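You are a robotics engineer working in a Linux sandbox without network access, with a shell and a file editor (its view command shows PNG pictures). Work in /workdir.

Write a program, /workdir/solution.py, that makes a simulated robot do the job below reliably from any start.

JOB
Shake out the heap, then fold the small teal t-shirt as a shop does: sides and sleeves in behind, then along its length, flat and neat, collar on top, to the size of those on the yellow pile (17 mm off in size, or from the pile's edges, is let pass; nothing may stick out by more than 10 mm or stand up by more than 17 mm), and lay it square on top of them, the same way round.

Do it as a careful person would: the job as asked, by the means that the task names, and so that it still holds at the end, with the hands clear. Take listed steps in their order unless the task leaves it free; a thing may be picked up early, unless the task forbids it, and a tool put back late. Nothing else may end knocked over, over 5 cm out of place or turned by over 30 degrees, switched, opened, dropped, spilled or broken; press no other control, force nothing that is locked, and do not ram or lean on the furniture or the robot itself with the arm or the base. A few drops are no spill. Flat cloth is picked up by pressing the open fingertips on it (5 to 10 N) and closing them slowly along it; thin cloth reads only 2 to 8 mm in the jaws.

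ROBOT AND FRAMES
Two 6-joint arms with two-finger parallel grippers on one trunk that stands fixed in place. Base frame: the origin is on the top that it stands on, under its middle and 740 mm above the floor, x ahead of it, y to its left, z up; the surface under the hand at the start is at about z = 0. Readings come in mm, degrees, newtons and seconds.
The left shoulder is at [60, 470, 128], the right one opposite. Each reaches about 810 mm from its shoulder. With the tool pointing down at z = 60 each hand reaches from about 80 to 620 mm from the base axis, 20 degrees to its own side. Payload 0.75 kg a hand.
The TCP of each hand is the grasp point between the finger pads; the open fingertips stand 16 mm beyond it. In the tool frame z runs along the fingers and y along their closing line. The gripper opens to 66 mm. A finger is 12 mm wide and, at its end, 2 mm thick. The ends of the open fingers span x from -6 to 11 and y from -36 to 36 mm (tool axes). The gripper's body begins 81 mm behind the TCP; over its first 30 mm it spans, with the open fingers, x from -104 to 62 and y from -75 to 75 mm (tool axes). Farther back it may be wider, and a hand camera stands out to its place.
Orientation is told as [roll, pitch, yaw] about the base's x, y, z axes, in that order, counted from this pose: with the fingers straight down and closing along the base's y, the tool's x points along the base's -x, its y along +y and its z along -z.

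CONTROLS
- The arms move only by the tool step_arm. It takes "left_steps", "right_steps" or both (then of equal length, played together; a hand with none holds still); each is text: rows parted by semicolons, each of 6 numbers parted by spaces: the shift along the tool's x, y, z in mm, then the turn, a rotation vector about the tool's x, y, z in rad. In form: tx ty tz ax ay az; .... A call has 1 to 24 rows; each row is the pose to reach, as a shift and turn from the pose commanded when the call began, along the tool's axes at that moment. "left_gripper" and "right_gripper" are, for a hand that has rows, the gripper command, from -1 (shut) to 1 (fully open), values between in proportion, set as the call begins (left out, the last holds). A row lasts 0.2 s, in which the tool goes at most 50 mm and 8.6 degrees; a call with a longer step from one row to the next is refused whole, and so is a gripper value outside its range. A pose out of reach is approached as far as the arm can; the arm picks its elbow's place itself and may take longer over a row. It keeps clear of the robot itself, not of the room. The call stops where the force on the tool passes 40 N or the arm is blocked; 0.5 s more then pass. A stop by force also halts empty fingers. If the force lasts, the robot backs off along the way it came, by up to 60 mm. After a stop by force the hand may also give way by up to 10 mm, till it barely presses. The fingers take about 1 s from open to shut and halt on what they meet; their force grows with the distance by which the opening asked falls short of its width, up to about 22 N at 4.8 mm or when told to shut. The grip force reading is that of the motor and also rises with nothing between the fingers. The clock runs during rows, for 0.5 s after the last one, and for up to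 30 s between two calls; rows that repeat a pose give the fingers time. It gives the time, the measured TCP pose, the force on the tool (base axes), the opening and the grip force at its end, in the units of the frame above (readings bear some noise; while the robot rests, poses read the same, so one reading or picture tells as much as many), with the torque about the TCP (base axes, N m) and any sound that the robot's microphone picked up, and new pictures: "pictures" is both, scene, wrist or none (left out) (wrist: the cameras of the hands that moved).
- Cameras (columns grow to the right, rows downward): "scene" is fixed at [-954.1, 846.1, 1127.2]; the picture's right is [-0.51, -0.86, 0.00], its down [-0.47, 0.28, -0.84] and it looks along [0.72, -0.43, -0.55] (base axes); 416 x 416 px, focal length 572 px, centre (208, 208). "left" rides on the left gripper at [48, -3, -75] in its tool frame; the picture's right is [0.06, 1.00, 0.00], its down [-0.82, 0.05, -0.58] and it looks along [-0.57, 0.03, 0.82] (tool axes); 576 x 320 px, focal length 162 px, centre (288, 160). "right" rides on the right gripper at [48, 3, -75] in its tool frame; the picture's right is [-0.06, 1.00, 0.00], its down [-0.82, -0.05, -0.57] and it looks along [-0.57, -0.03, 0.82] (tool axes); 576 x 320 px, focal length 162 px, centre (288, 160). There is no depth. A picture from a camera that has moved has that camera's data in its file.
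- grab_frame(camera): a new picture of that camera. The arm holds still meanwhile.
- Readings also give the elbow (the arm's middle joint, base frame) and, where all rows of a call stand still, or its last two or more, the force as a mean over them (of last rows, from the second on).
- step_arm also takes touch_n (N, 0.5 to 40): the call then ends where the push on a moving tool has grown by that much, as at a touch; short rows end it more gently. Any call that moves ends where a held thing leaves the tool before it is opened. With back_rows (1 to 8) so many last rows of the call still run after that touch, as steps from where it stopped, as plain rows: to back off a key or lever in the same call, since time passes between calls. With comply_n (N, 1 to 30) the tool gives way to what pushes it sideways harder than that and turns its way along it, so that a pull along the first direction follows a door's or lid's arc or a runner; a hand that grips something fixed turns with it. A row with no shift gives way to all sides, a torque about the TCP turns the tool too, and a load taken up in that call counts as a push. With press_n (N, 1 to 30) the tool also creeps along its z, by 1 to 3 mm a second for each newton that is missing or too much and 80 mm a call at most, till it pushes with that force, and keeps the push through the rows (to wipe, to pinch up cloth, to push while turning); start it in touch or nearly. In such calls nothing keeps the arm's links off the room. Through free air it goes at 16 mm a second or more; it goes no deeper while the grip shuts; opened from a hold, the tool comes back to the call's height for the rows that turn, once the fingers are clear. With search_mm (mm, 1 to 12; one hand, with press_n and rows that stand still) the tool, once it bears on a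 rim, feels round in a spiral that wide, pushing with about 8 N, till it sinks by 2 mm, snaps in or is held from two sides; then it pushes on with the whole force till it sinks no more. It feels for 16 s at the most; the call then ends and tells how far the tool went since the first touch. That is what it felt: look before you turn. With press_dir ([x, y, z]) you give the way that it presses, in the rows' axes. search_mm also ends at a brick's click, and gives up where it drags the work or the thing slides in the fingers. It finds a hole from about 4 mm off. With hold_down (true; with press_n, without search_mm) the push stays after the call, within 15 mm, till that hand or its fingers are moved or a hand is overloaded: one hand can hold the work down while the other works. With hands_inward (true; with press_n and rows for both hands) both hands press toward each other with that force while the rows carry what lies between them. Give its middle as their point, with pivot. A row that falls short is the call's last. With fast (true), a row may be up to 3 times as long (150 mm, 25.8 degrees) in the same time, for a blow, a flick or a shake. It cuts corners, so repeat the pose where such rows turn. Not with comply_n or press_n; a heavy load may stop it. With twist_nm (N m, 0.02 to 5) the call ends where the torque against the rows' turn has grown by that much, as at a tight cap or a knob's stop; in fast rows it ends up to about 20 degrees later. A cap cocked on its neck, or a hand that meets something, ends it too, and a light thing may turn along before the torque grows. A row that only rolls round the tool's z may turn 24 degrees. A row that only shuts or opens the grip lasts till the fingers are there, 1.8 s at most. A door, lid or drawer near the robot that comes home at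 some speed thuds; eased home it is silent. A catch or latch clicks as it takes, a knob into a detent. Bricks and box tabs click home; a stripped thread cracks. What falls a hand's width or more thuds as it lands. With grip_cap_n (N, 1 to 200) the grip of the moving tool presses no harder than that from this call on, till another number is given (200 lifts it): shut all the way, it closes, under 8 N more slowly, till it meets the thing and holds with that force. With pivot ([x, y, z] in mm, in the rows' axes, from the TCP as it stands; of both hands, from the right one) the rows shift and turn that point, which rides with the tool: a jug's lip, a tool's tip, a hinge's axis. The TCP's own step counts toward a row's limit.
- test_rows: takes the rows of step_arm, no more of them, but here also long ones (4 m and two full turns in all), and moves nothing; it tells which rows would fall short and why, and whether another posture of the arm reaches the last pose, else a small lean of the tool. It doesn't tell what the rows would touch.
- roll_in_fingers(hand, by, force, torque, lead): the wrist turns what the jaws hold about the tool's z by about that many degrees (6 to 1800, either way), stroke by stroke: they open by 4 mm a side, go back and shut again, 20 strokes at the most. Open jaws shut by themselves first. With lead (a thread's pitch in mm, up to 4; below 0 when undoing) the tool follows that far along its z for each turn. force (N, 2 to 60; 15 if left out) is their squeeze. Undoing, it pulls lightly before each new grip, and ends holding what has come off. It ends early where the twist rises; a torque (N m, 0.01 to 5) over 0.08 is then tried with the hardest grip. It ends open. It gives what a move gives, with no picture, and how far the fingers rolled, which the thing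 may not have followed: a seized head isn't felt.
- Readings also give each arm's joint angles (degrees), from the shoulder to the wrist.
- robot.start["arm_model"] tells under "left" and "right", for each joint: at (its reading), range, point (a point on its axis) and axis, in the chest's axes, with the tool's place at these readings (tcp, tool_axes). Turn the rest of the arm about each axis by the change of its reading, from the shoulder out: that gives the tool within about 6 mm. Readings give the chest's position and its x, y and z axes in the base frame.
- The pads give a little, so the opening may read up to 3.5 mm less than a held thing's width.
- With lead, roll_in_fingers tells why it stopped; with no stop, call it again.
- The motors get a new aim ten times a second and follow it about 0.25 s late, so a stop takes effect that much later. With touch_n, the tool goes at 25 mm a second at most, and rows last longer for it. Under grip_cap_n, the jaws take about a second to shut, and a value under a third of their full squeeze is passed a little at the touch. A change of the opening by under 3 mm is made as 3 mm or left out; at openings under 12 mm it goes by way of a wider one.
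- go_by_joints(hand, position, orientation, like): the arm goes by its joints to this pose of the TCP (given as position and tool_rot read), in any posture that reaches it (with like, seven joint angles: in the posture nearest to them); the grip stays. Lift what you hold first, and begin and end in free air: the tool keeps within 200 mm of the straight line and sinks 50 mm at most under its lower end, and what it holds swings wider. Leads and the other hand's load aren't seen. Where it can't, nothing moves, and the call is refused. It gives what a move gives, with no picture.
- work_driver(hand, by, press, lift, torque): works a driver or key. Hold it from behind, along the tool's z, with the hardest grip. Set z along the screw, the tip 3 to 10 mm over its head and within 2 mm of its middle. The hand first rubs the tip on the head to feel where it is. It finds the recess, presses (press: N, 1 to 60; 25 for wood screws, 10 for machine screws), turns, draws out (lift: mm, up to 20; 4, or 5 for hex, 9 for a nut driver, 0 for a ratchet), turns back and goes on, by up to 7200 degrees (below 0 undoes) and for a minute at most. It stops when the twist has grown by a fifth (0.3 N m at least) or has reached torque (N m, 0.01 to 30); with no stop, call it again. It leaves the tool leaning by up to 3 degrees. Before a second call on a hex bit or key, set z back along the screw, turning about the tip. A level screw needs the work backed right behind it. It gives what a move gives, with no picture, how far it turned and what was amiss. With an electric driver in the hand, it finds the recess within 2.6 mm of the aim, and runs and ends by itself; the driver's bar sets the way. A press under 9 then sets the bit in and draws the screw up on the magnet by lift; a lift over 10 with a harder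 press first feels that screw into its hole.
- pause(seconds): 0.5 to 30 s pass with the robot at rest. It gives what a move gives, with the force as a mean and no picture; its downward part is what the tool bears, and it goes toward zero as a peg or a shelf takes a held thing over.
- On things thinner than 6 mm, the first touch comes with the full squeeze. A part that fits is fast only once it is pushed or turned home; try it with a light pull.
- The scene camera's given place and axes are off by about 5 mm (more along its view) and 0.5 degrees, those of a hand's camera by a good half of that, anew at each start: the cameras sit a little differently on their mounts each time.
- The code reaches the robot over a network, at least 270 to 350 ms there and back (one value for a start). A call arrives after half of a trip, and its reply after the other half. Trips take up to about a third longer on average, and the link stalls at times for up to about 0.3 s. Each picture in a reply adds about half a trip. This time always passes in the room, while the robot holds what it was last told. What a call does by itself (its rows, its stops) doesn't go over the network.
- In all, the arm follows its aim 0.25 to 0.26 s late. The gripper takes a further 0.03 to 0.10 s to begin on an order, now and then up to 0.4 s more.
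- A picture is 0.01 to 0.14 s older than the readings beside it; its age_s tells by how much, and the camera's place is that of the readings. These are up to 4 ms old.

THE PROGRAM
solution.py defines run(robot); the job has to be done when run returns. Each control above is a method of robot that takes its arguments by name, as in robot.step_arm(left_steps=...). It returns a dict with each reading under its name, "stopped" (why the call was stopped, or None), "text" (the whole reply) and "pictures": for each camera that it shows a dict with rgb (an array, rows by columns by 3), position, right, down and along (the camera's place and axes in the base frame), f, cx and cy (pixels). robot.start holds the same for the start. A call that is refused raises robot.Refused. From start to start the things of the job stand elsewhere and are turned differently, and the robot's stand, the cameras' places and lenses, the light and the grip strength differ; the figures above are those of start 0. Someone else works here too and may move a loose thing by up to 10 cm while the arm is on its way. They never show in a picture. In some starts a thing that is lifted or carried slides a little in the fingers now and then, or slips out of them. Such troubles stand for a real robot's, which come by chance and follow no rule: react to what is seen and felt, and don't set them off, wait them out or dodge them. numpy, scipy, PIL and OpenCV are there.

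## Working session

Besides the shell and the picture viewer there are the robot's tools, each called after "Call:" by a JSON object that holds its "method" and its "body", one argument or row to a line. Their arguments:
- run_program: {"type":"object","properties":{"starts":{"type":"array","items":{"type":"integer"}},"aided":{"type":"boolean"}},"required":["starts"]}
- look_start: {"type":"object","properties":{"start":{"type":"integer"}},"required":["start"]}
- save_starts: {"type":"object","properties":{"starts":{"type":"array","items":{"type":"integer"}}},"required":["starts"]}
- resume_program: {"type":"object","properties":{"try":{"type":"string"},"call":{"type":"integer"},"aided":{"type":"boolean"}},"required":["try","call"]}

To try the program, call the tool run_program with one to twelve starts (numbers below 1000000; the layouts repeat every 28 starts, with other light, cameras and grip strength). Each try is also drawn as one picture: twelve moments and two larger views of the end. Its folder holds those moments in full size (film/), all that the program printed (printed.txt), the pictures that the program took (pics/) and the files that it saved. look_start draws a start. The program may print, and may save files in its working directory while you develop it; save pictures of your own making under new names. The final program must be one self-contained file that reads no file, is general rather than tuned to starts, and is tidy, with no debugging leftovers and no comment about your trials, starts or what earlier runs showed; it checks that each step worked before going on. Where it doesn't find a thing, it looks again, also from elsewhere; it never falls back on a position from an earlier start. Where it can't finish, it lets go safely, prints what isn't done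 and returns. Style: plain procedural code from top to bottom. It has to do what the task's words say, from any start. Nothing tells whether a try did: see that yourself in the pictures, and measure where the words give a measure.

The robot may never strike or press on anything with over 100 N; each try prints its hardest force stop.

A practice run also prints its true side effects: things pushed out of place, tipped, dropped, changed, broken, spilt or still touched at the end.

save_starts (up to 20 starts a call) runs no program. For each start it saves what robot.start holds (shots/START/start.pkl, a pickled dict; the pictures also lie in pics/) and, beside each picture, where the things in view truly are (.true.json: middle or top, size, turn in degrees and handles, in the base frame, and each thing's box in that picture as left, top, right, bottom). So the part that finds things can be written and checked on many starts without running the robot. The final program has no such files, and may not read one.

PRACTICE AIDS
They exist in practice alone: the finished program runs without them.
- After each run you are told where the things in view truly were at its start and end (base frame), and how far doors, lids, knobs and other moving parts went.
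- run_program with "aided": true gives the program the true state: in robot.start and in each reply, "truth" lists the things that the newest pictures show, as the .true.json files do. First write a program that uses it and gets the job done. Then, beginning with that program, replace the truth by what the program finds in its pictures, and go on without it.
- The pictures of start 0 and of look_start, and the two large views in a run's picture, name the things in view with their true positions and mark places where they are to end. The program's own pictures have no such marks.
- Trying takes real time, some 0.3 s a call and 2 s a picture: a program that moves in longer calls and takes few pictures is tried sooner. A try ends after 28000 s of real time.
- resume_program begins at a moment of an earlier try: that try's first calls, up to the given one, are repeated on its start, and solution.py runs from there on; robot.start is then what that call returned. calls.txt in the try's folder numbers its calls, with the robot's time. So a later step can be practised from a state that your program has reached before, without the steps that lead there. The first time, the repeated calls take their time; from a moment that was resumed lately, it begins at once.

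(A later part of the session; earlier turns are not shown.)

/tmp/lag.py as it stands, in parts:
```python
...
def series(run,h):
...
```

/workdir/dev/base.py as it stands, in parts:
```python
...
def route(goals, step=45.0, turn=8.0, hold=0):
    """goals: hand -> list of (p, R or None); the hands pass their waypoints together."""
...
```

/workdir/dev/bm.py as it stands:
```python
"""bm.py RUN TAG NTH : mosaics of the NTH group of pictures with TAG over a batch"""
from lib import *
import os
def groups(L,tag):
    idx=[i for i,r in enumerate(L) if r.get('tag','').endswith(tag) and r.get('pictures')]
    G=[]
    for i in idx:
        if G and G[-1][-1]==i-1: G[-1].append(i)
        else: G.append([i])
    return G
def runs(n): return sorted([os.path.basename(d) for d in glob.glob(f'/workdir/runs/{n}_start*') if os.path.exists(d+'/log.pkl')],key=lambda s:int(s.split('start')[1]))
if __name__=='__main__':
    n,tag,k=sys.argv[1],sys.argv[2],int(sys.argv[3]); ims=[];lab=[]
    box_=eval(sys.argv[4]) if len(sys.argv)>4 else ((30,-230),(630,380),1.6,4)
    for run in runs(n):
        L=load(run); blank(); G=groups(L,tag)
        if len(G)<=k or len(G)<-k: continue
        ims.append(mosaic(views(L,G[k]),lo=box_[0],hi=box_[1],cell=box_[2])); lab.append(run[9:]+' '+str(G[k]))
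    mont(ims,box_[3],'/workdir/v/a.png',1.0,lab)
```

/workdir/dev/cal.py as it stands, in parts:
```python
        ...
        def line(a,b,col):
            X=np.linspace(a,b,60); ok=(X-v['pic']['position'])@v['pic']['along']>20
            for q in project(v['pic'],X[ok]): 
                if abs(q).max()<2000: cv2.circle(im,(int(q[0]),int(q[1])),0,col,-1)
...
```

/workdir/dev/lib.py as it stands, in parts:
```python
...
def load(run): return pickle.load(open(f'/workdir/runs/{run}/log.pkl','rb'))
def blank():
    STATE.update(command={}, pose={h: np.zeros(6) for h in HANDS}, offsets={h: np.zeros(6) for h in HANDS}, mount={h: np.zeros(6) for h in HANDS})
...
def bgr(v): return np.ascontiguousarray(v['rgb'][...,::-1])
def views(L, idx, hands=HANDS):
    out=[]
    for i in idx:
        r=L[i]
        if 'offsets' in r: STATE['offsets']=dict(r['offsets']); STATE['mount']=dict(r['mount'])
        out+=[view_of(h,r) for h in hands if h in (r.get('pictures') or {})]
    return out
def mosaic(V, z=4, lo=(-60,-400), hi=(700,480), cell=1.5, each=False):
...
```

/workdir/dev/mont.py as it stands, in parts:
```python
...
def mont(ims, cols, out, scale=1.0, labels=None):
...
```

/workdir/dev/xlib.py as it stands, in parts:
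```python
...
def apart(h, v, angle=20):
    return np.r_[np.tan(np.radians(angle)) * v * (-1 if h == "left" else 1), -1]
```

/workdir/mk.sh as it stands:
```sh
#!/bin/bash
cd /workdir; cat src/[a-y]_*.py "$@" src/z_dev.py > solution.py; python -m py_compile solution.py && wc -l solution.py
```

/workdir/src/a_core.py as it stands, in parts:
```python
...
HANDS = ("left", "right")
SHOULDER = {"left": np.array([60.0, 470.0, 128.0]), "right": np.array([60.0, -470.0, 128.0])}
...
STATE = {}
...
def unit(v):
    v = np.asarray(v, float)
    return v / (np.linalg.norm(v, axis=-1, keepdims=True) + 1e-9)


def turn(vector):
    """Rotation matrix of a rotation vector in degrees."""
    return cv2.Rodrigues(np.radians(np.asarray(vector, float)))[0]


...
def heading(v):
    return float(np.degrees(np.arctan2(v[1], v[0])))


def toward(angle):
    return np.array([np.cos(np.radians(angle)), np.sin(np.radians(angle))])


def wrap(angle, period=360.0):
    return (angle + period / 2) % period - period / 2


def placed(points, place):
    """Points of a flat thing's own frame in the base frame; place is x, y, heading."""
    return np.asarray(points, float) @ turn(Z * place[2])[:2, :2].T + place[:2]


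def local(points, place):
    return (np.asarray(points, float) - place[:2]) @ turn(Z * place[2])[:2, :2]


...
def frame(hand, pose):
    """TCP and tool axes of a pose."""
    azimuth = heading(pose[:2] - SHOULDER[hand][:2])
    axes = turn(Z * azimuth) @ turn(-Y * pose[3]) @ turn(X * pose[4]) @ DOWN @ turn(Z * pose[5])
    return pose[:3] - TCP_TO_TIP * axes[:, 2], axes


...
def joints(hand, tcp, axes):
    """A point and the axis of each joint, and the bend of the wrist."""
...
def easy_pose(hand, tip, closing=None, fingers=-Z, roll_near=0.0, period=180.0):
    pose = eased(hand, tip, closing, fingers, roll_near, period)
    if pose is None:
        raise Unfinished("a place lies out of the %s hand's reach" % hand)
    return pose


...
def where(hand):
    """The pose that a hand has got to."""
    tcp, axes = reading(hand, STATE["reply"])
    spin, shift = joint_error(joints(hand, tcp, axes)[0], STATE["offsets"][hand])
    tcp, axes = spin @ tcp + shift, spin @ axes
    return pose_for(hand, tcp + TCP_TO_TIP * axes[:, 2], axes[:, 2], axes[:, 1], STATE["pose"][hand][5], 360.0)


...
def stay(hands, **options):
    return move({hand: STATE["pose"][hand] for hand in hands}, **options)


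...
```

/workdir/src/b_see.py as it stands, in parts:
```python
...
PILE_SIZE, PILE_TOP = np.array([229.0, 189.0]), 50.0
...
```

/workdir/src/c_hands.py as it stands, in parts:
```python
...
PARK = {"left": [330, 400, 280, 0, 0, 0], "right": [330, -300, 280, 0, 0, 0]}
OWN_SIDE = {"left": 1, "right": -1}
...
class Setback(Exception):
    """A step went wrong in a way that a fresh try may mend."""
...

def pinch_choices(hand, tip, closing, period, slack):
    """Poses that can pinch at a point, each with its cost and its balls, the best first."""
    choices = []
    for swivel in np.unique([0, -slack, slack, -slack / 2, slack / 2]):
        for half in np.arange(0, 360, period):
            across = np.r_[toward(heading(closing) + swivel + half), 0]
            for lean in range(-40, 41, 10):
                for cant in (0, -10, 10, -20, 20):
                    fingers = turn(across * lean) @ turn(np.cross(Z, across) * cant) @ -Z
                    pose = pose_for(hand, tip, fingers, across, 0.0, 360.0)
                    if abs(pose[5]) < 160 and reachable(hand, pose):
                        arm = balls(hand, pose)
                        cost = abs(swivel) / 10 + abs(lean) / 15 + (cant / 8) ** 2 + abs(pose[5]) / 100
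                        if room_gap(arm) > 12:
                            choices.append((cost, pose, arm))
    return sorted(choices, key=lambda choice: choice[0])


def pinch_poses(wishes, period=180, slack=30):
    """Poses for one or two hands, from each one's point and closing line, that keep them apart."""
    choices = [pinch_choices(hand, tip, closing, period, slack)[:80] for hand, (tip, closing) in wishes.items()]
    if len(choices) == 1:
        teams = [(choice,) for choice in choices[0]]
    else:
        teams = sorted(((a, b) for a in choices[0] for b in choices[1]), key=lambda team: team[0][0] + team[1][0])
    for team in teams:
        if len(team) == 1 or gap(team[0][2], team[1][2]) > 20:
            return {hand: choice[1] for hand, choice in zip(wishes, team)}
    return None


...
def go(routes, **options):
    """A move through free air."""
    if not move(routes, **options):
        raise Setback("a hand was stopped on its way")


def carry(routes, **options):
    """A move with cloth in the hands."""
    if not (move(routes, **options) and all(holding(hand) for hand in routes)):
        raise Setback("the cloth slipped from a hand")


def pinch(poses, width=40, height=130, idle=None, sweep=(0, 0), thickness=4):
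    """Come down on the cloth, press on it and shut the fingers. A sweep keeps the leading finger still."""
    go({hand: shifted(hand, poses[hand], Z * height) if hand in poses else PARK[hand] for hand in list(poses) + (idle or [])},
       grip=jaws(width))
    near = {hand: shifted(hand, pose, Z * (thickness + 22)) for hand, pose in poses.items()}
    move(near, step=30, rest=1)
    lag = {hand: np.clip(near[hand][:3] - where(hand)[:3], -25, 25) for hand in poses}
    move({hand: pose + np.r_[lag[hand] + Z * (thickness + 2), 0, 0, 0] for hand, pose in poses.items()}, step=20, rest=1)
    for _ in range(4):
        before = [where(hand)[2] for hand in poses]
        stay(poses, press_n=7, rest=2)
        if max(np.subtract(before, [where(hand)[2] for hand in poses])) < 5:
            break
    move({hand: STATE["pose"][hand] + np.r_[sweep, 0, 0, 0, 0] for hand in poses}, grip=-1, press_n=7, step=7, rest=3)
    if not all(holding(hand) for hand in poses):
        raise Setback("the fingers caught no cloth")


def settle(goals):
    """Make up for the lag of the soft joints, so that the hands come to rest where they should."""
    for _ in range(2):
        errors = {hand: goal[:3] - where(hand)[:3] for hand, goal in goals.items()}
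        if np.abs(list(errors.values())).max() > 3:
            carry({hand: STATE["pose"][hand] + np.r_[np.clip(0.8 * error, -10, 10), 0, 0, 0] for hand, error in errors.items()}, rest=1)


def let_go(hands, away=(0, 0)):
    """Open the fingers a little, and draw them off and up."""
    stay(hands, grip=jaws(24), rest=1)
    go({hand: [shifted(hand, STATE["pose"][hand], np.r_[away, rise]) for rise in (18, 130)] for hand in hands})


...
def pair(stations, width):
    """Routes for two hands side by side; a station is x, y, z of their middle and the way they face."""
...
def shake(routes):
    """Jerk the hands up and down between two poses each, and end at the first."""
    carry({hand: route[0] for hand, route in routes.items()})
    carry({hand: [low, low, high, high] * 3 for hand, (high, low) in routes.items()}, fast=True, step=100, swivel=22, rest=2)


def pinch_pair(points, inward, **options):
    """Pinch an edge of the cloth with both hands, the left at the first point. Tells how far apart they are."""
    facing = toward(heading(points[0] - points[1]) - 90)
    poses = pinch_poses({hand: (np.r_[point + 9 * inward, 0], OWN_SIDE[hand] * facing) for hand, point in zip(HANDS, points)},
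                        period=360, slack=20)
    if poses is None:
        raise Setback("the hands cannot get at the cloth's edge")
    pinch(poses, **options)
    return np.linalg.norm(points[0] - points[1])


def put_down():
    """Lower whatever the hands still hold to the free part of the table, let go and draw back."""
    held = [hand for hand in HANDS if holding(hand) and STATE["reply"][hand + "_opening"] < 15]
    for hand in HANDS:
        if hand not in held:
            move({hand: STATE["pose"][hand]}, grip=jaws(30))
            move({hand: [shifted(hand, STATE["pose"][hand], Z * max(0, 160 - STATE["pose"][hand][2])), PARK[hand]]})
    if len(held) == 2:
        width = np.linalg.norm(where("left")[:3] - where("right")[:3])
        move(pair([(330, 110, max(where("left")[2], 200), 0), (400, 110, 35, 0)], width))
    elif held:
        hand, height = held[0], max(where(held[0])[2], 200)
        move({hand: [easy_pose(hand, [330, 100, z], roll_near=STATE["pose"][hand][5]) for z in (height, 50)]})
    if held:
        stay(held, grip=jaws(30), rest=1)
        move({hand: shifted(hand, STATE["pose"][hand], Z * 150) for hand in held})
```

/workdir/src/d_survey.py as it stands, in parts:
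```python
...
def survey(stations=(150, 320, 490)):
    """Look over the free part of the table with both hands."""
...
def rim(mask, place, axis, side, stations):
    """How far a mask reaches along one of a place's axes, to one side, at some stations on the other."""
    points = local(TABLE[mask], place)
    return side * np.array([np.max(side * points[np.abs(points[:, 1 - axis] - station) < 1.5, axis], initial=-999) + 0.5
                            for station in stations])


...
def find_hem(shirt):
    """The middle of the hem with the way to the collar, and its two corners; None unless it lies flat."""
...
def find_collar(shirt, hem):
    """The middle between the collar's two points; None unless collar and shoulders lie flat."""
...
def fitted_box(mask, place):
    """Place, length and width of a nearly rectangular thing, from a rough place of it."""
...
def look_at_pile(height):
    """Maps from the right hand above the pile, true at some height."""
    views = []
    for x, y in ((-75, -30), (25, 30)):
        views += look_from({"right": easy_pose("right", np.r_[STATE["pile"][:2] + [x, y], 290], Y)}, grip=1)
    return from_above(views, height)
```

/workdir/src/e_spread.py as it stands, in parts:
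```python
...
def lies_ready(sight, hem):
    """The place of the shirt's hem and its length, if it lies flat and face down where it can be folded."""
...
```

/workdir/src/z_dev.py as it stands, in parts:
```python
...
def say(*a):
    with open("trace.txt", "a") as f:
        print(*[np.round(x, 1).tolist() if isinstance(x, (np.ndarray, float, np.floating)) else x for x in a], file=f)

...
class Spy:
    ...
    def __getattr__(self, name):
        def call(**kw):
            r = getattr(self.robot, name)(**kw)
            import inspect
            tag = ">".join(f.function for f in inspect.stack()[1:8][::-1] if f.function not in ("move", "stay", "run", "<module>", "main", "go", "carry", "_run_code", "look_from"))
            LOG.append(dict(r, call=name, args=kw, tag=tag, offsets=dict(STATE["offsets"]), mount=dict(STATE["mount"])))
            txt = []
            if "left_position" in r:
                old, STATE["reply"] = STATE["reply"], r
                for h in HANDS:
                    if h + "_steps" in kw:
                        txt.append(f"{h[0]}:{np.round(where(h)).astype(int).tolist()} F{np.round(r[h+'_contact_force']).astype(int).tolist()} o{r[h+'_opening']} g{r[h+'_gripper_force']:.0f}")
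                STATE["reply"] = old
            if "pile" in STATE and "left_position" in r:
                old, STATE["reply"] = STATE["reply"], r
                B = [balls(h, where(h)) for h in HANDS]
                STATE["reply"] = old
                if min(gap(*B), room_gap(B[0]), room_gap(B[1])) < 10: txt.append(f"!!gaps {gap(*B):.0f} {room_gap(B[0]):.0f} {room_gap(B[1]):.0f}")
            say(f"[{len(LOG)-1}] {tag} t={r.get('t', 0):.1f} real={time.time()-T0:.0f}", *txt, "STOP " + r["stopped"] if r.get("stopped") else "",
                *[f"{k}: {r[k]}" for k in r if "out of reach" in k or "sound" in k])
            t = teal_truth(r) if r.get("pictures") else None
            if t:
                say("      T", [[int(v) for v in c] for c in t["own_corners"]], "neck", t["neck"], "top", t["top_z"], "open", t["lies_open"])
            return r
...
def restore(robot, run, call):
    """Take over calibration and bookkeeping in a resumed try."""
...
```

View /workdir/v/a.png

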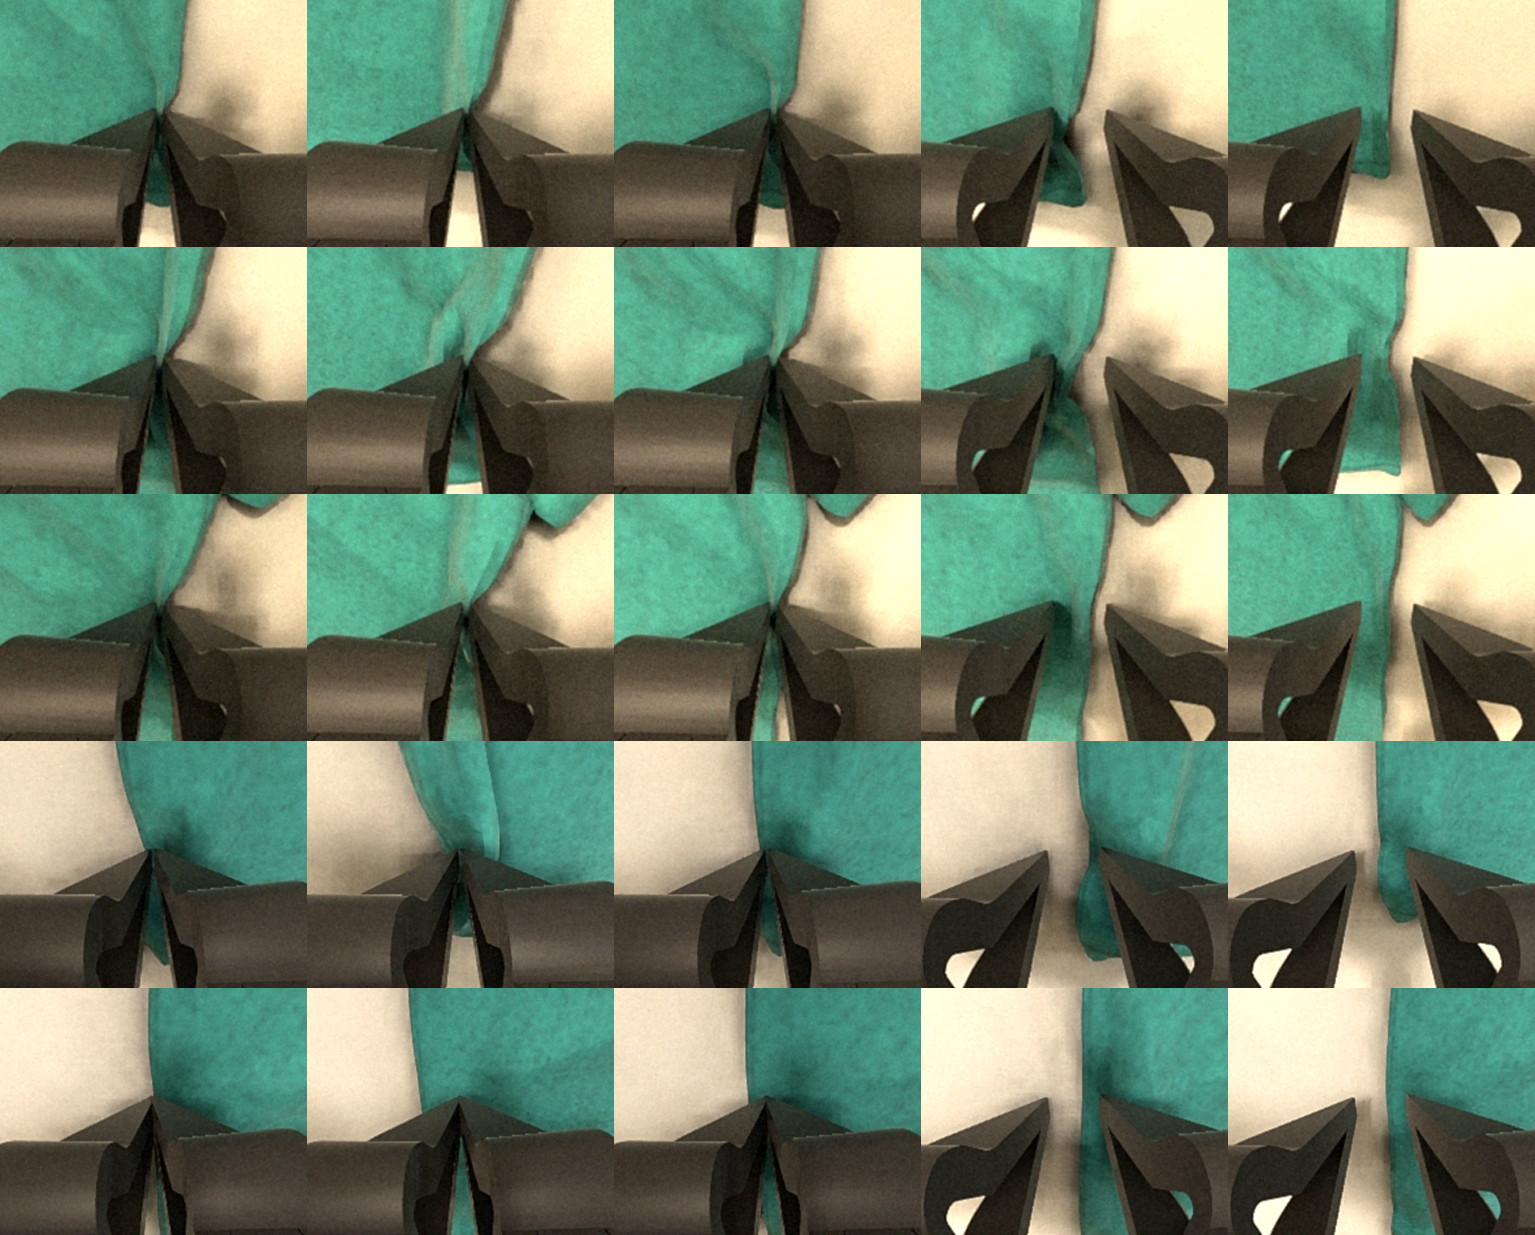

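```bash
cd /workdir && cp /tmp/lag.py dev/lag.py && cat > /tmp/f.py <<'E'
import sys; sys.path.insert(0,'/workdir/dev')
from lag import *
from bm import runs
import matplotlib; matplotlib.use('Agg'); import matplotlib.pyplot as plt
E
python /tmp/f.py 2>&1 | tail -1; cat > /tmp/f.py <<'E'
import sys; sys.path.insert(0,'/workdir/dev')
from lag import *
from bm import runs
D=[]
for n,run in enumerate(runs('015')+runs('014')):
    for h in HANDS:
        s=np.zeros(6)
        for i,r,e,steps,c in series(run,h):
            if 'press_n' in r['args'] or r['stopped']: break
            for st in steps: s=np.clip(s+st/0.7,-1,1)
            ch=joints(h,*c)[0]
            if np.linalg.norm(ch[3][0]-SHOULDER[h])>585: continue
            out=unit(np.r_[c[0][:2]-SHOULDER[h][:2],0])
            d=lambda p,k:(p-ch[k][0])@out
            t1=(d(ch[2][0],1)*1.2+d(ch[3][0],1)*1.0+d(c[0]-80*c[1][:,2],1)*1.0)/1000
            t2=(d(ch[3][0],2)*1.0+d(c[0]-80*c[1][:,2],2)*1.0)/1000
            D.append(np.r_[n,h=='left',i,e,s,t1,t2,steps[-1]])
D=np.array(D); np.save('/tmp/D.npy',D); print(D.shape)
for j in range(6):
    t=D[:,15] if j==1 else D[:,16] if j==2 else 0*D[:,15]
    s=D[:,9+j]; A=np.c_[np.ones(len(D)),s,t,s*t]
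    c=np.linalg.lstsq(A,D[:,3+j],rcond=None)[0]
    print(j,np.round(c,2).tolist(),'rms %.2f -> %.2f'%(D[:,3+j].std(),(D[:,3+j]-A@c).std()))
im=np.full((600,1400,3),255,np.uint8)
for k,(j,col) in enumerate(((1,15),(2,16))):
    cv2.line(im,(700*k,400),(700*k+690,400),(0,0,0))
    for g in (-1,1,2): cv2.line(im,(700*k,400-150*g),(700*k+690,400-150*g),(200,200,200))
    for d in D:
        s=d[9+j]; cv2.circle(im,(int(700*k+d[col]*(400 if k==0 else 900)),int(400-150*d[3+j])),3,(int(127+127*s),0 if abs(s)>.9 else 200,int(127-127*s)),-1)
cv2.imwrite('/workdir/v/a.png',im)
E
python /tmp/f.py
```

```text
ModuleNotFoundError: No module named 'matplotlib'
(711, 23)
0 [0.1, 0.02, 0.0, 0.0] rms 0.35 -> 0.35
1 [-0.43, -0.3, 0.98, -0.31] rms 0.53 -> 0.30
2 [0.76, -1.99, -1.18, 2.81] rms 0.64 -> 0.52
3 [-0.15, 0.33, 0.0, 0.0] rms 0.62 -> 0.56
4 [0.1, -0.27, 0.0, 0.0] rms 0.43 -> 0.33
5 [0.03, -0.21, 0.0, 0.0] rms 0.33 -> 0.26
```

View /workdir/v/a.png

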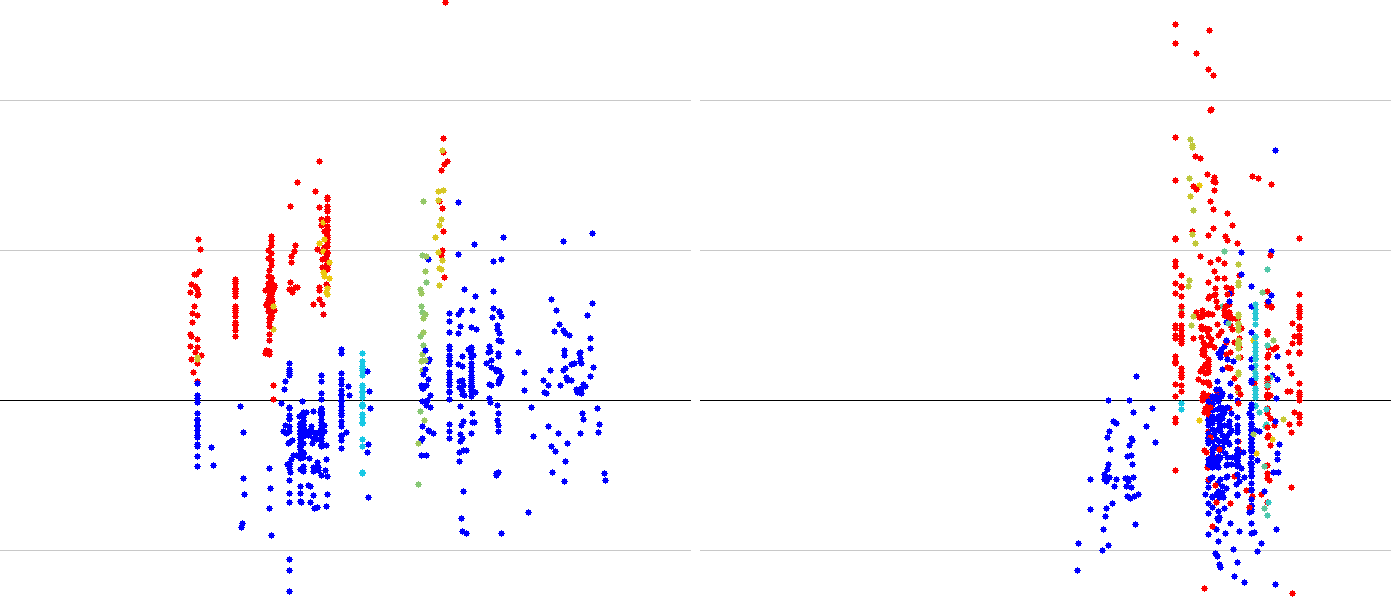

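```bash
cd /workdir && python - <<'E'
p='src/c_hands.py'; s=open(p).read()
s=s.replace('def pinch_choices(hand, tip, closing, period, slack):','def pinch_choices(hand, tip, closing, period, slack, scoop):')
s=s.replace('''                    fingers = turn(across * lean) @ turn(np.cross(Z, across) * cant) @ -Z
''','''                    fingers = turn(across * lean) @ turn(np.cross(Z, across) * cant + np.cross(np.r_[scoop, 0], Z)) @ -Z
''')
s=s.replace('''def pinch_poses(wishes, period=180, slack=30):
    """Poses for one or two hands, from each one's point and closing line, that keep them apart."""
    choices = [pinch_choices(hand, tip, closing, period, slack)[:80]''','''def pinch_poses(wishes, period=180, slack=30, scoop=(0, 0)):
    """Poses for one or two hands, from each one's point and closing line, that keep them apart."""
    choices = [pinch_choices(hand, tip, closing, period, slack, scoop)[:80]''')
s=s.replace("STATE[\"pose\"][hand] + np.r_[sweep, 0, 0, 0, 0] for hand in poses}, grip=-1","STATE[\"pose\"][hand] + np.r_[sweep, 0, 0, 0, 0][:6] for hand in poses}, grip=-1")
a=s.index('def pinch_pair'); b=s.index('def put_down')
s=s[:a]+'''def pinch_pair(points, inward, depth=16, width=34, scoop=0, **options):
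    """Pinch an edge of the cloth with both hands, the left at the first point. Tells how far apart they are."""
    facing = toward(heading(points[0] - points[1]) - 90)
    reach, dip = width / 2 * toward(scoop)
    poses = pinch_poses({hand: (np.r_[point + (depth - reach) * inward, 0], OWN_SIDE[hand] * facing)
                         for hand, point in zip(HANDS, points)}, period=360, slack=20, scoop=scoop * inward)
    if poses is None:
        raise Setback("the hands cannot get at the cloth's edge")
    pinch(poses, width=width, sweep=np.r_[reach * inward, -dip], thickness=4 + dip, **options)
    return np.linalg.norm(points[0] - points[1])


'''+s[b:]
open(p,'w').write(s)
E
cat > src/f_fold.py <<'E'

# ---------------------------------------------------------------- folding

def arc(start, end, height):
    """Points of the flattened half circle on which an edge of the cloth is turned over."""
    angles = np.linspace(0, np.pi, 7)[1:, None]
    flat = start + (end - start) * (1 - np.cos(angles)) / 2
    return np.c_[flat, 14 + (height - 14) * angles / np.pi + 0.38 * np.linalg.norm(end - start) * np.sin(angles)]


def turn_in(points, axis, height, fold=PILE_SIZE[1] / 2):
    """Fold one side of the shirt over its back by a point of its edge for each hand, given in the shirt's frame."""
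    side = np.sign(next(iter(points.values()))[1])
    inward = -side * toward(axis[2] + 90)
    poses = pinch_poses({hand: (np.r_[placed(point, axis), 0], inward) for hand, point in points.items()}, slack=15)
    if poses is None:
        raise Setback("the hands cannot get at the shirt's side")
    pinch(poses, width=32, idle=[hand for hand in HANDS if hand not in points], sweep=16 * inward)
    routes = {}
    for hand, point in points.items():
        start = STATE["pose"][hand]
        axes, routes[hand] = frame(hand, start)[1], []
        for k, tip in enumerate(arc(start[:2], placed([point[0], side * (2 * fold + 6) - point[1]], axis), height)):
            tilted = turn(np.cross(Z, np.r_[inward, 0]) * 6 * k) @ axes
            routes[hand].append(easy_pose(hand, tip, tilted[:, 1], tilted[:, 2], start[5]))
    carry(routes, step=25, rest=1)
    settle({hand: route[-1] for hand, route in routes.items()})
    stay(points, pictures="wrist")
    let_go(points, 8 * inward)


def sleeve_end(shirt, axis, length, side):
    along = np.arange(0.66 * length, length, 3)
    reach = side * rim(shirt, axis, 1, side, along)
    return [along[reach > reach.max() - 5].mean(), side * reach.max()]


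def hem_end(shirt, axis, side):
    return [18, rim(shirt, axis, 1, side, [15, 20, 25]).mean()]


def fold_sides(shirt, axis, length):
    """Fold both sides with their sleeves in behind. Returns the strip's mask."""
    turn_in({"left": sleeve_end(shirt, axis, length, 1), "right": hem_end(shirt, axis, 1)}, axis, 14)
    shirt = survey((150, 400))["shirt"]
    turn_in({"left": sleeve_end(shirt, axis, length, -1)}, axis, 18)
    shirt = survey((200, 450))["shirt"]
    turn_in({"left": hem_end(shirt, axis, -1)}, axis, 14)
    return survey()["shirt"]


def end_corners(mask, place, width, end, inset):
    """Two points near the corners of one end of a strip that points toward the robot, the left one first."""
    across = np.array([-1, 1]) * (width / 2 - inset)
    return placed([[np.median(rim(mask, place, 0, end, y + np.arange(-6, 7, 3))), y] for y in across], place)


def fold_length(strip, axis):
    """Bring the hem to the shoulders. Returns the packet's mask."""
    place, size = fitted_box(strip, axis)
    say("strip", place, size)
    forward = toward(place[2])
    hem, shoulders = (end_corners(strip, place, size[1], end, 18) for end in (-1, 1))
    width = pinch_pair(hem, forward, depth=18, scoop=5)
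    start = np.mean([where(hand)[:2] for hand in HANDS], axis=0)
    routes = pair([(*point, place[2] - 180) for point in arc(start, shoulders.mean(0) - 20 * forward, 24)], width)
    carry(routes, step=30, rest=1)
    settle({hand: route[-1] for hand, route in routes.items()})
    stay(HANDS, pictures="wrist")
    let_go(HANDS, 8 * forward)
    return survey((140, 280))["shirt"]


def stack(packet, axis):
    """Lift the packet by its collar end and lay it on the pile, which turns its front up."""
    go({"left": PARK["left"]})
    pile, pile_size = fitted_box(look_at_pile(PILE_TOP - 8)["pile"], STATE["pile"])
    STATE["pile"] = pile
    place, size = fitted_box(packet, axis)
    say("pile", pile, pile_size, "packet", place, size)
    inward, facing = -toward(place[2]), wrap(place[2] - 180)
    width = pinch_pair(end_corners(packet, place, size[1], 1, 18), inward, depth=30, width=46, scoop=20)
    stay(HANDS, pictures="wrist")
    held = local(np.mean([where(hand)[:2] for hand in HANDS], axis=0), place)
    hang = held[0] + size[0] / 2
    lift = [(*placed(held - [hang * x, 0], place), z, facing) for x, z in ((0.1, 70), (0.5, 190), (0.9, 300))]
    carry(pair(lift, width), step=30, pictures="both")
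    start = -size[0] / 2 - 5
    way = [(*placed([x, held[1]], pile), PILE_TOP + z, pile[2])
           for x, z in ((start, hang + 40), (start, hang + 20), (start + 0.55 * hang, 0.55 * hang + 20), (held[0] - 25, 55), (held[0] + 10, 22))]
    routes = pair([(260, -40, 310, pile[2] / 2), (*placed([0, 50], pile), 305, pile[2])] + way, width)
    carry({hand: route[:3] for hand, route in routes.items()}, step=30, rest=4, pictures="scene")
    carry({hand: route[3:] for hand, route in routes.items()}, step=20, rest=1)
    settle({hand: route[-1] for hand, route in routes.items()})
    stay(HANDS, pictures="both")
    let_go(HANDS, 10 * toward(pile[2]))
    go({"left": PARK["left"]})
    say("laid", *fitted_box(look_at_pile(PILE_TOP + 18)["shirt"], pile))
E
cat > dev/x6.py <<'E'
def run(robot):
    restore(robot, "015_start1", 65)
    sight = survey()
    axis, length = lies_ready(sight, find_hem(sight["shirt"])[0])
    stack(fold_length(fold_sides(sight["shirt"], axis, length), axis), axis)
E
./mk.sh dev/x6.py; cat dev/fake.py | head -50; cat /tmp/dryA.py
```

```text
1080 solution.py
"""Kinematic stand-in to catch code errors and bad postures."""
import sys, pickle, numpy as np, os
def capsules(G,h,q,Q):
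    ch,b=G['joints'](h,q,Q); s,e,w=ch[0][0],ch[2][0],ch[3][0]
    P=[(p,35) for p in np.linspace(s,e,8)]+[(p,33) for p in np.linspace(e,w,8)]+[(p,38) for p in np.linspace(w,q-Q[:,2]*100,4)]
    P+=[(q+Q@np.array(v),r) for v,r in (((0,52,-95),25),((0,-52,-95),25),((-80,0,-105),28),((45,0,-90),22),((0,25,-45),20),((0,-25,-45),20),((0,0,0),14))]
    return np.array([p for p,_ in P]),np.array([r for _,r in P])
MAST=(np.vstack([np.linspace([0,0,100],[-160,0,570],16),[[0,0,20],[0,0,60],[-110,0,670]]]),np.r_[[18]*16,50,38,60])
def gap(a,b): return (np.linalg.norm(a[0][:,None]-b[0][None],axis=-1)-a[1][:,None]-b[1][None]).min()
def dry(path, start, verbose=True):
    G={}; exec(compile(open(path).read(),path,'exec'),G)
    from scipy.spatial.transform import Rotation as Rot
    class Refused(Exception): pass
    class Fake:
        def __init__(s): s.start=start; s.r=dict(start); s.Refused=Refused
        def step_arm(s,**kw):
            r=s.r=dict(s.r); r['stopped']=None
            for k in list(r):
                if 'out of reach' in k: del r[k]
            T={}
            for h in G['HANDS']:
                p,R=G['reading'](h,r); T[h]=[(p,R)]
                if h+'_steps' not in kw: continue
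                rows=[np.array(x.split(),float) for x in kw[h+'_steps'].split(';')]
                T[h]=[(p+R@v[:3],R@Rot.from_rotvec(v[3:]).as_matrix()) for v in rows]; q,Q=T[h][-1]
                r[h+'_position']=q.round(1).tolist(); r[h+'_tool_rot']=Rot.from_matrix(Q@G['DOWN']).as_euler('xyz',degrees=True).round(2).tolist()
                if h+'_gripper' in kw: r[h+'_opening']=max(3.0,(kw[h+'_gripper']+1)*33)
            W={}
            for i in range(len(rows)):
                C={}
                for h in G['HANDS']:
                    q,Q=T[h][min(i,len(T[h])-1)]; C[h]=c=capsules(G,h,q,Q)
                    ch,b=G['joints'](h,q,Q); d=np.linalg.norm(ch[3][0]-ch[0][0]); off=abs(ch[1][1]@Q[:,2])
                    if d>598 or d<170 or b>124 or (b<17 and off>0.03): W[h+' reach']=(q.round(),round(d),round(b),round(off,2))
                    if gap(c,MAST)<20: W[h+' mast']=(q.round(),round(gap(c,MAST)))
                    if (c[0][:,1]-c[1]).min()<-570: W[h+' wall']=(q.round(),round((c[0][:,1]-c[1]).min()))
                    if (c[0][8:-1,2]-c[1][8:-1]).min()<3: W[h+' table']=(q.round(),round((c[0][8:-1,2]-c[1][8:-1]).min()))
                if gap(*C.values())<15: W['arms']=(q.round(),round(gap(*C.values())))
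            if W: G['say']('   !!',W)
            r['t']+=0.8+0.2*len(rows)
            return r
        def grab_frame(s,**kw): return s.r
        def pause(s,**kw): return s.r
    os.makedirs('/tmp/dry',exist_ok=True); os.chdir('/tmp/dry'); open('trace.txt','w')
    G['run'](Fake())
    if verbose: print('\n'.join(l[:190] for l in open('trace.txt').read().split('\n') if not l.startswith('      T')))
if __name__=='__main__':
    L=pickle.load(open(f'/workdir/runs/{sys.argv[1]}/log.pkl','rb'))
    dry('/workdir/solution.py',L[int(sys.argv[2])],len(sys.argv)<4)
import os
PILE=np.array(eval(os.environ.get("PILE","[185,-220,0]")),float)
def learn_the_room():
    STATE["pile"] = PILE.copy(); STATE["room"]=0
    go({"left": easy_pose("left", [330, 230, 320], Y), "right": PARK["right"]})
HALF=np.array([[0,156],[260,156],[245,170],[305,205],[397,128],[425,50],[411,25]],float)
SH=np.vstack([HALF,HALF[::-1]*[1,-1]])
AX=np.r_[placed([425,0],np.array([130.,160,-12])),168]
SEQ=[box(190,130)+[125,140], placed(box(300,80),np.array([320,100,-46])), placed(np.minimum(SH,[320,999]),np.array([230,70,0])), placed(SH,AX),placed(SH,AX),
     placed(np.clip(SH,[0,-94],[999,94]),AX), placed(np.clip(SH,[200,-94],[999,94]),AX), placed(box(229,189),PILE), placed(box(229,189),PILE)]
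def from_above(views,height=0):
    m=drawn(SEQ.pop(0), TABLE)>0
    return {"shirt":m,"footprint":m,"pile":m,"print":m&False}
def print_faces_robot(m): return True
```

Call:
{"method": "resume_program", "body": {
  "try": "015_start1",
  "call": 65,
  "aided": true
}}

```text
start 1: the program ran to its end; ended at 236 s after 21 calls; force stops 0; side effects: child shirt is still touched; picture: runs/017_start1/film.png
truly, at the start (base frame, mm): small teal t-shirt middle [140.0, 148.0, 37.0], its own corners (two of the hem, then the upper outer ends) [[147.0, 81.0, 1.0], [138.0, 139.0, 2.0], [247.0, 182.0, 1.0], [66.0, 93.0, 1.0]], the middle of its top edge [163.0, 191.0, 7.0], 18% lying open; washing basket middle [345.0, 474.0, 45.0], turned 177.0 degrees; folded yellow t-shirt middle [99.0, -222.0, 39.0], turned -83.0 degrees; folded yellow t-shirt middle [99.0, -215.0, 18.0], turned -86.0 degrees; right ironing board middle [96.0, -220.0, 4.0], turned -84.0 degrees
truly, at the end (base frame, mm): small teal t-shirt middle [345.0, 111.0, 6.0], its own corners (two of the hem, then the upper outer ends) [[579.0, 225.0, 2.0], [559.0, 21.0, 22.0], [213.0, 34.0, 11.0], [262.0, 279.0, 1.0]], the middle of its top edge [149.0, 103.0, 2.0], 75% lying open; washing basket middle [345.0, 474.0, 45.0], turned 177.0 degrees; folded yellow t-shirt middle [99.0, -222.0, 39.0], turned -83.0 degrees; folded yellow t-shirt middle [99.0, -215.0, 18.0], turned -86.0 degrees; right ironing board middle [96.0, -220.0, 4.0], turned -84.0 degrees
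EXC d for hand in HANDS if hand not in points], sweep=16 * inward)
    ~~~~~^^^^^^^^^^^^^^^^^^^^^^^^^^^^^^^^^^^^^^^^^^^^^^^^^^^^^^^^^^^^^^^^^^^^^^^^^^^^^^^^^^^^^^^^^
  File "solution.py", line 541, in pinch
    raise Setback("the fingers caught no cloth")
<run_path>.Setback: the fingers caught no cloth
```

```bash
cd /workdir && cat > dev/seq.py <<'E'
"""seq.py RUN [lo,hi,cell,cols] : all surveys of one run, then the single pictures"""
import sys
from bm import *
run=sys.argv[1]; L=load(run); blank(); ims=[];lab=[]
lo,hi,cell,cols=eval(sys.argv[2]) if len(sys.argv)>2 else ((90,-130),(620,370),1.3,4)
for G in groups(L,'survey'):
    im=mosaic(views(L,G),lo=lo,hi=hi,cell=cell)
    T=[t for i in G for t in L[i].get('truth') or [] if 'teal' in t['name']]
    if T:
        t=T[-1]
        for p,c in zip(t['own_corners']+[t['neck']],['H0','H1','S2','S3','N']):
            q=(int((hi[1]-p[1])/cell),int((hi[0]-p[0])/cell)); cv2.circle(im,q,2,(0,255,255),-1); cv2.putText(im,c+':%d'%p[2],q,0,0.35,(0,255,255),1)
    ims.append(im); lab.append(str(G[0])+(' top %d'%t['top_z'] if T else ''))
ims,lab=ims[1:],lab[1:]
H,W=im.shape[:2]
for i,r in enumerate(L):
    if i and r.get('pictures') and not r.get('tag','').endswith('survey') and (len(sys.argv)<4 or any(k in r['tag'] for k in sys.argv[3].split(','))):
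        for h,p in r['pictures'].items():
            im=np.clip(bgr(p).astype(float)*1.5,0,255).astype(np.uint8)
            if h!='scene': im=im[:300,288-150:288+150] if 'pile' in r['tag'] else im[:250,288-125:288+125]
            else: im=im[90:330,130:370]
            ims.append(cv2.resize(im,(W,H),interpolation=cv2.INTER_CUBIC)); lab.append(f'{i} {h} '+r['tag'][-20:])
mont(ims,cols,'/workdir/v/a.png',1.0,lab)
E
cat > dev/tr.sh <<'E'
grep -v "^      T" /workdir/runs/$1/trace.txt | sed 's/real=[0-9]* //; s/_run_module_as_main>\?//; s/, /,/g' | cut -c1-${3:-170} | sed -n "${2:-1,200}p"
E
chmod +x dev/tr.sh; dev/tr.sh 017_start1 4,26; python dev/seq.py 017_start1
```

```text
collar 429.9 4.6 10
print 0.0 hem [561.8,63.2,-188.0]
[4] fold_sides>turn_in>pinch t=201.0 l:[196,-61,127,6,0,-69] F[-2,12,-2] o31.6 g0 r:[524,-89,123,17,-14,44] F[-8,-8,-3] o32.0 g0 
[5] fold_sides>turn_in>pinch t=202.9 l:[200,-65,27,0,0,-69] F[0,0,3] o31.6 g0 r:[524,-90,21,14,-14,44] F[-3,-2,1] o32.0 g0 
[6] fold_sides>turn_in>pinch t=204.3 l:[200,-66,7,1,0,-69] F[0,-1,5] o31.5 g0 r:[526,-88,9,14,-14,44] F[-5,-4,4] o31.9 g0 
[7] fold_sides>turn_in>pinch t=205.8 l:[201,-67,6,1,0,-68] F[0,-3,12] o31.9 g1 r:[528,-87,9,14,-14,44] F[-7,-6,7] o31.9 g0 
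[8] fold_sides>turn_in>pinch t=207.9 l:[202,-53,6,1,0,-69] F[1,-10,10] o2.0 g31 r:[536,-76,9,15,-14,45] F[-7,-7,10] o2.0 g31 
[9] fold_sides>turn_in t=211.4 l:[215,74,12,27,-14,-66] F[2,-3,3] o1.8 g31 r:[543,24,16,46,-34,8] F[-1,0,6] o2.0 g31 
[10] fold_sides>turn_in>settle t=212.7 l:[216,76,11,27,-14,-67] F[3,-4,0] o1.8 g31 r:[543,24,16,46,-34,7] F[0,2,7] o2.0 g31 
[11] fold_sides>turn_in>settle t=214.0 l:[218,78,11,27,-14,-66] F[1,-4,-2] o1.8 g31 r:[542,24,16,46,-34,7] F[6,8,9] o2.0 g31 
[12] fold_sides>turn_in t=215.0 l:[218,78,11,27,-14,-66] F[2,-4,-3] o1.8 g31 r:[542,24,16,46,-34,7] F[5,6,8] o2.0 g31 
[13] fold_sides>turn_in>let_go t=217.9 l:[218,77,12,28,-14,-66] F[2,-1,1] o23.7 g0 r:[546,23,19,47,-34,7] F[1,2,3] o23.7 g0 
[14] fold_sides>turn_in>let_go t=219.6 l:[219,90,135,26,-15,-66] F[1,0,-3] o23.8 g0 r:[537,32,109,49,-34,4] F[2,3,-5] o23.9 g0 
[15] fold_sides>survey t=223.0 l:[149,221,290,0,0,-70] F[0,-1,-4] o65.4 g0 r:[153,-42,294,3,0,78] F[-2,-8,-6] o66.0 g0 
[16] fold_sides>survey t=225.8 l:[398,221,293,0,-1,-37] F[-7,5,-6] o65.4 g0 r:[401,-44,293,26,0,49] F[-6,-7,-5] o66.0 g0 
[17] fold_sides>turn_in>pinch t=229.0 l:[270,305,125,-6,8,-32] F[4,-4,2] o32.4 g0 r:[332,-297,272,0,1,1] F[4,3,2] o32.0 g0 
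[18] fold_sides>turn_in>pinch t=230.9 l:[270,305,25,-5,8,-32] F[0,-1,4] o32.4 g0 
[19] fold_sides>turn_in>pinch t=232.1 l:[271,304,8,-5,8,-32] F[-1,0,12] o32.0 g0 
[20] fold_sides>turn_in>pinch t=233.6 l:[271,304,8,-5,8,-32] F[-3,1,10] o32.0 g0 
[21] fold_sides>turn_in>pinch t=235.7 l:[269,294,5,-5,8,-32] F[-4,4,16] o0.0 g24 
Traceback (most recent call last):
  File "solution.py",line 1063,in run
    main(Spy(robot))
```

View /workdir/v/a.png

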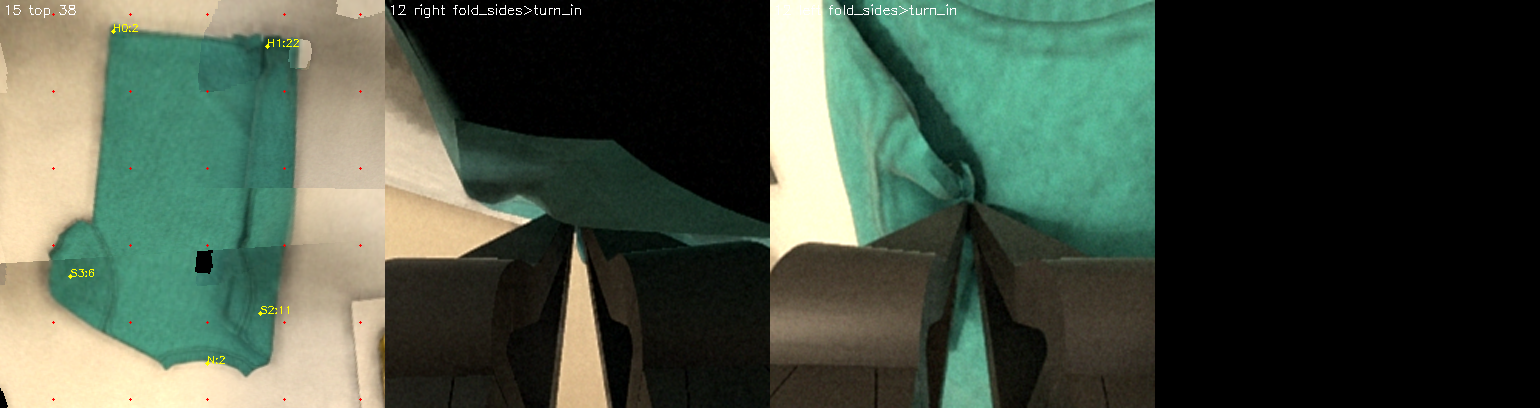

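```bash
cd /workdir && cat > /tmp/f.py <<'E'
import sys; sys.path.insert(0,'/workdir/dev')
from bm import *
ims=[];lab=[]
for run in runs('015'):
    L=load(run)
    for i,r in enumerate(L):
        if r.get('call')=='grab_frame':
            im=bgr(r['pictures']['scene'])[20:230,130:330]; ims.append(np.clip(im*1.5,0,255).astype(np.uint8))
            t=[t for t in r['truth'] if 'teal' in t['name']][0]; lab.append(run[9:]); print(run,i,np.array(t['own_corners']).astype(int).tolist(),t['neck'])
    for G in groups(L,'survey'):
        if 'open_out>let_go' in L[G[0]-1].get('tag',''): print('   top',[t['top_z'] for i in G for t in L[i]['truth'] if 'teal' in t['name']][-1],end='')
    print()
mont(ims[:8],4,'/workdir/v/a.png',1.9,lab)
E
python /tmp/f.py
```

```text
015_start0 45 [[305, -55, 485], [297, 232, 494], [290, 215, 163], [292, -84, 124]] [308.0, 107.0, 72.0]
   top 29.0
015_start1 45 [[306, -61, 474], [301, 233, 501], [292, 247, 163], [293, -55, 126]] [329.0, 129.0, 77.0]
   top 42.0
   top 37.0   top 34.0   top 46.0   top 42.0
   top 41.0   top 43.0   top 34.0
015_start9 45 [[305, -51, 484], [299, 227, 508], [273, 253, 156], [297, -73, 158]] [309.0, 85.0, 92.0]
015_start9 74 [[293, 236, 507], [275, -14, 471], [345, -67, 179], [334, 187, 200]] [290.0, 104.0, 118.0]
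   top 42.0
   top 36.0   top 33.0   top 29.0
015_start13 59 [[301, 237, 499], [317, 261, 221], [355, -57, 121], [295, -50, 419]] [295.0, -77.0, 357.0]
   top 44.0
015_start15 45 [[302, -63, 489], [300, 228, 505], [282, 262, 175], [283, -80, 175]] [303.0, 71.0, 99.0]
   top 36.0
   top 42.0   top 31.0   top 47.0
015_start19 45 [[303, -54, 484], [304, 223, 501], [298, 263, 171], [290, -91, 158]] [309.0, 90.0, 91.0]
   top 36.0   top 37.0
015_start20 84 [[304, -64, 481], [303, 228, 500], [294, 244, 173], [307, -86, 168]] [330.0, 47.0, 105.0]
   top 31.0   top 37.0
   top 31.0   top 30.0   top 37.0
```

View /workdir/v/a.png

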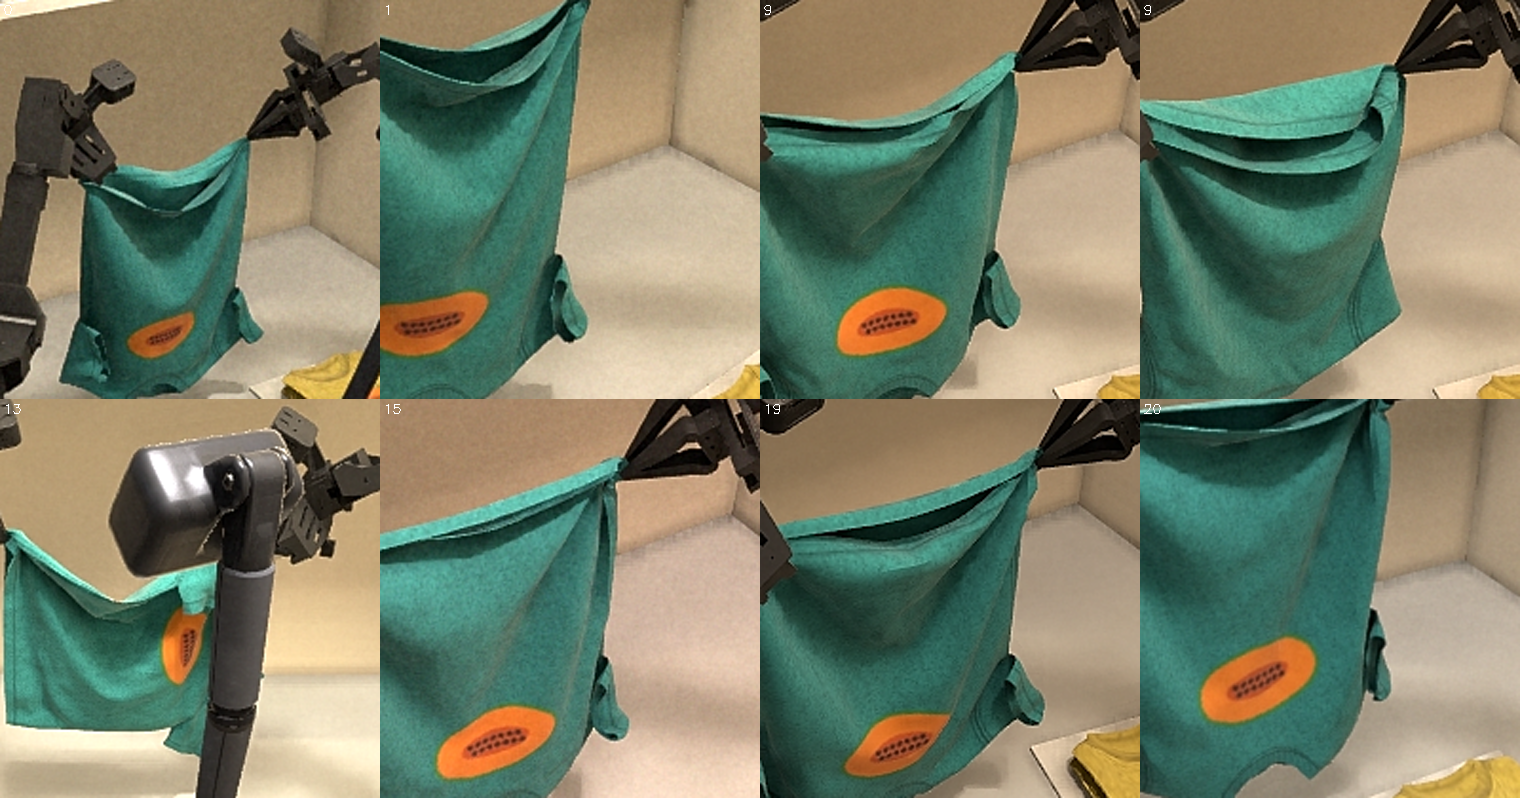

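```bash
cd /workdir && cat > dev/x7.py <<'E'
def run(robot):
    restore(robot, "015_start1", 65)
    sight = survey()
    for half in (150, 175, 200, 175):
        shirt = sight["shirt"]
        hem = find_hem(shirt)[0]
        collar = find_collar(shirt, hem)
        axis = hem if collar is None else np.r_[hem[:2], heading(collar - hem[:2])]
        pts = []
        for side in (-1, 1):
            most = min(half, np.max(side * rim(shirt, axis, 1, side, np.arange(300, 400, 5))) - 12)
            pts.append([rim(shirt, axis, 0, 1, [side * most])[0], side * most])
        say("PTS", np.array(pts), axis)
        hang = np.mean(pts, 0)[0]
        width = pinch_pair(placed(pts, axis), -toward(axis[2]), depth=18, scoop=5)
        carry(pair([(230, 110, 120, -8), (330, 100, 330, -8), (350, 90, hang + 110, -8)], width))
        shake(pair([(350, 90, hang + 110, -8), (350, 90, hang + 50, -8)], width))
        end = np.array([200., 120, -8])
        way = [(*placed([x, 0], end), z, end[2]) for x, z in ((hang + 15, hang + 40), (hang + 15, hang + 5), (0.6 * hang, 0.62 * hang), (0.25 * hang, 0.3 * hang), (25, 35), (0, 14))]
        carry(pair(way[:1], width), rest=4, pictures="scene")
        carry(pair(way[1:], width), step=35)
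        let_go(HANDS, -10 * toward(end[2]))
        sight = survey()
E
./mk.sh dev/x7.py
```

```text
1098 solution.py
```

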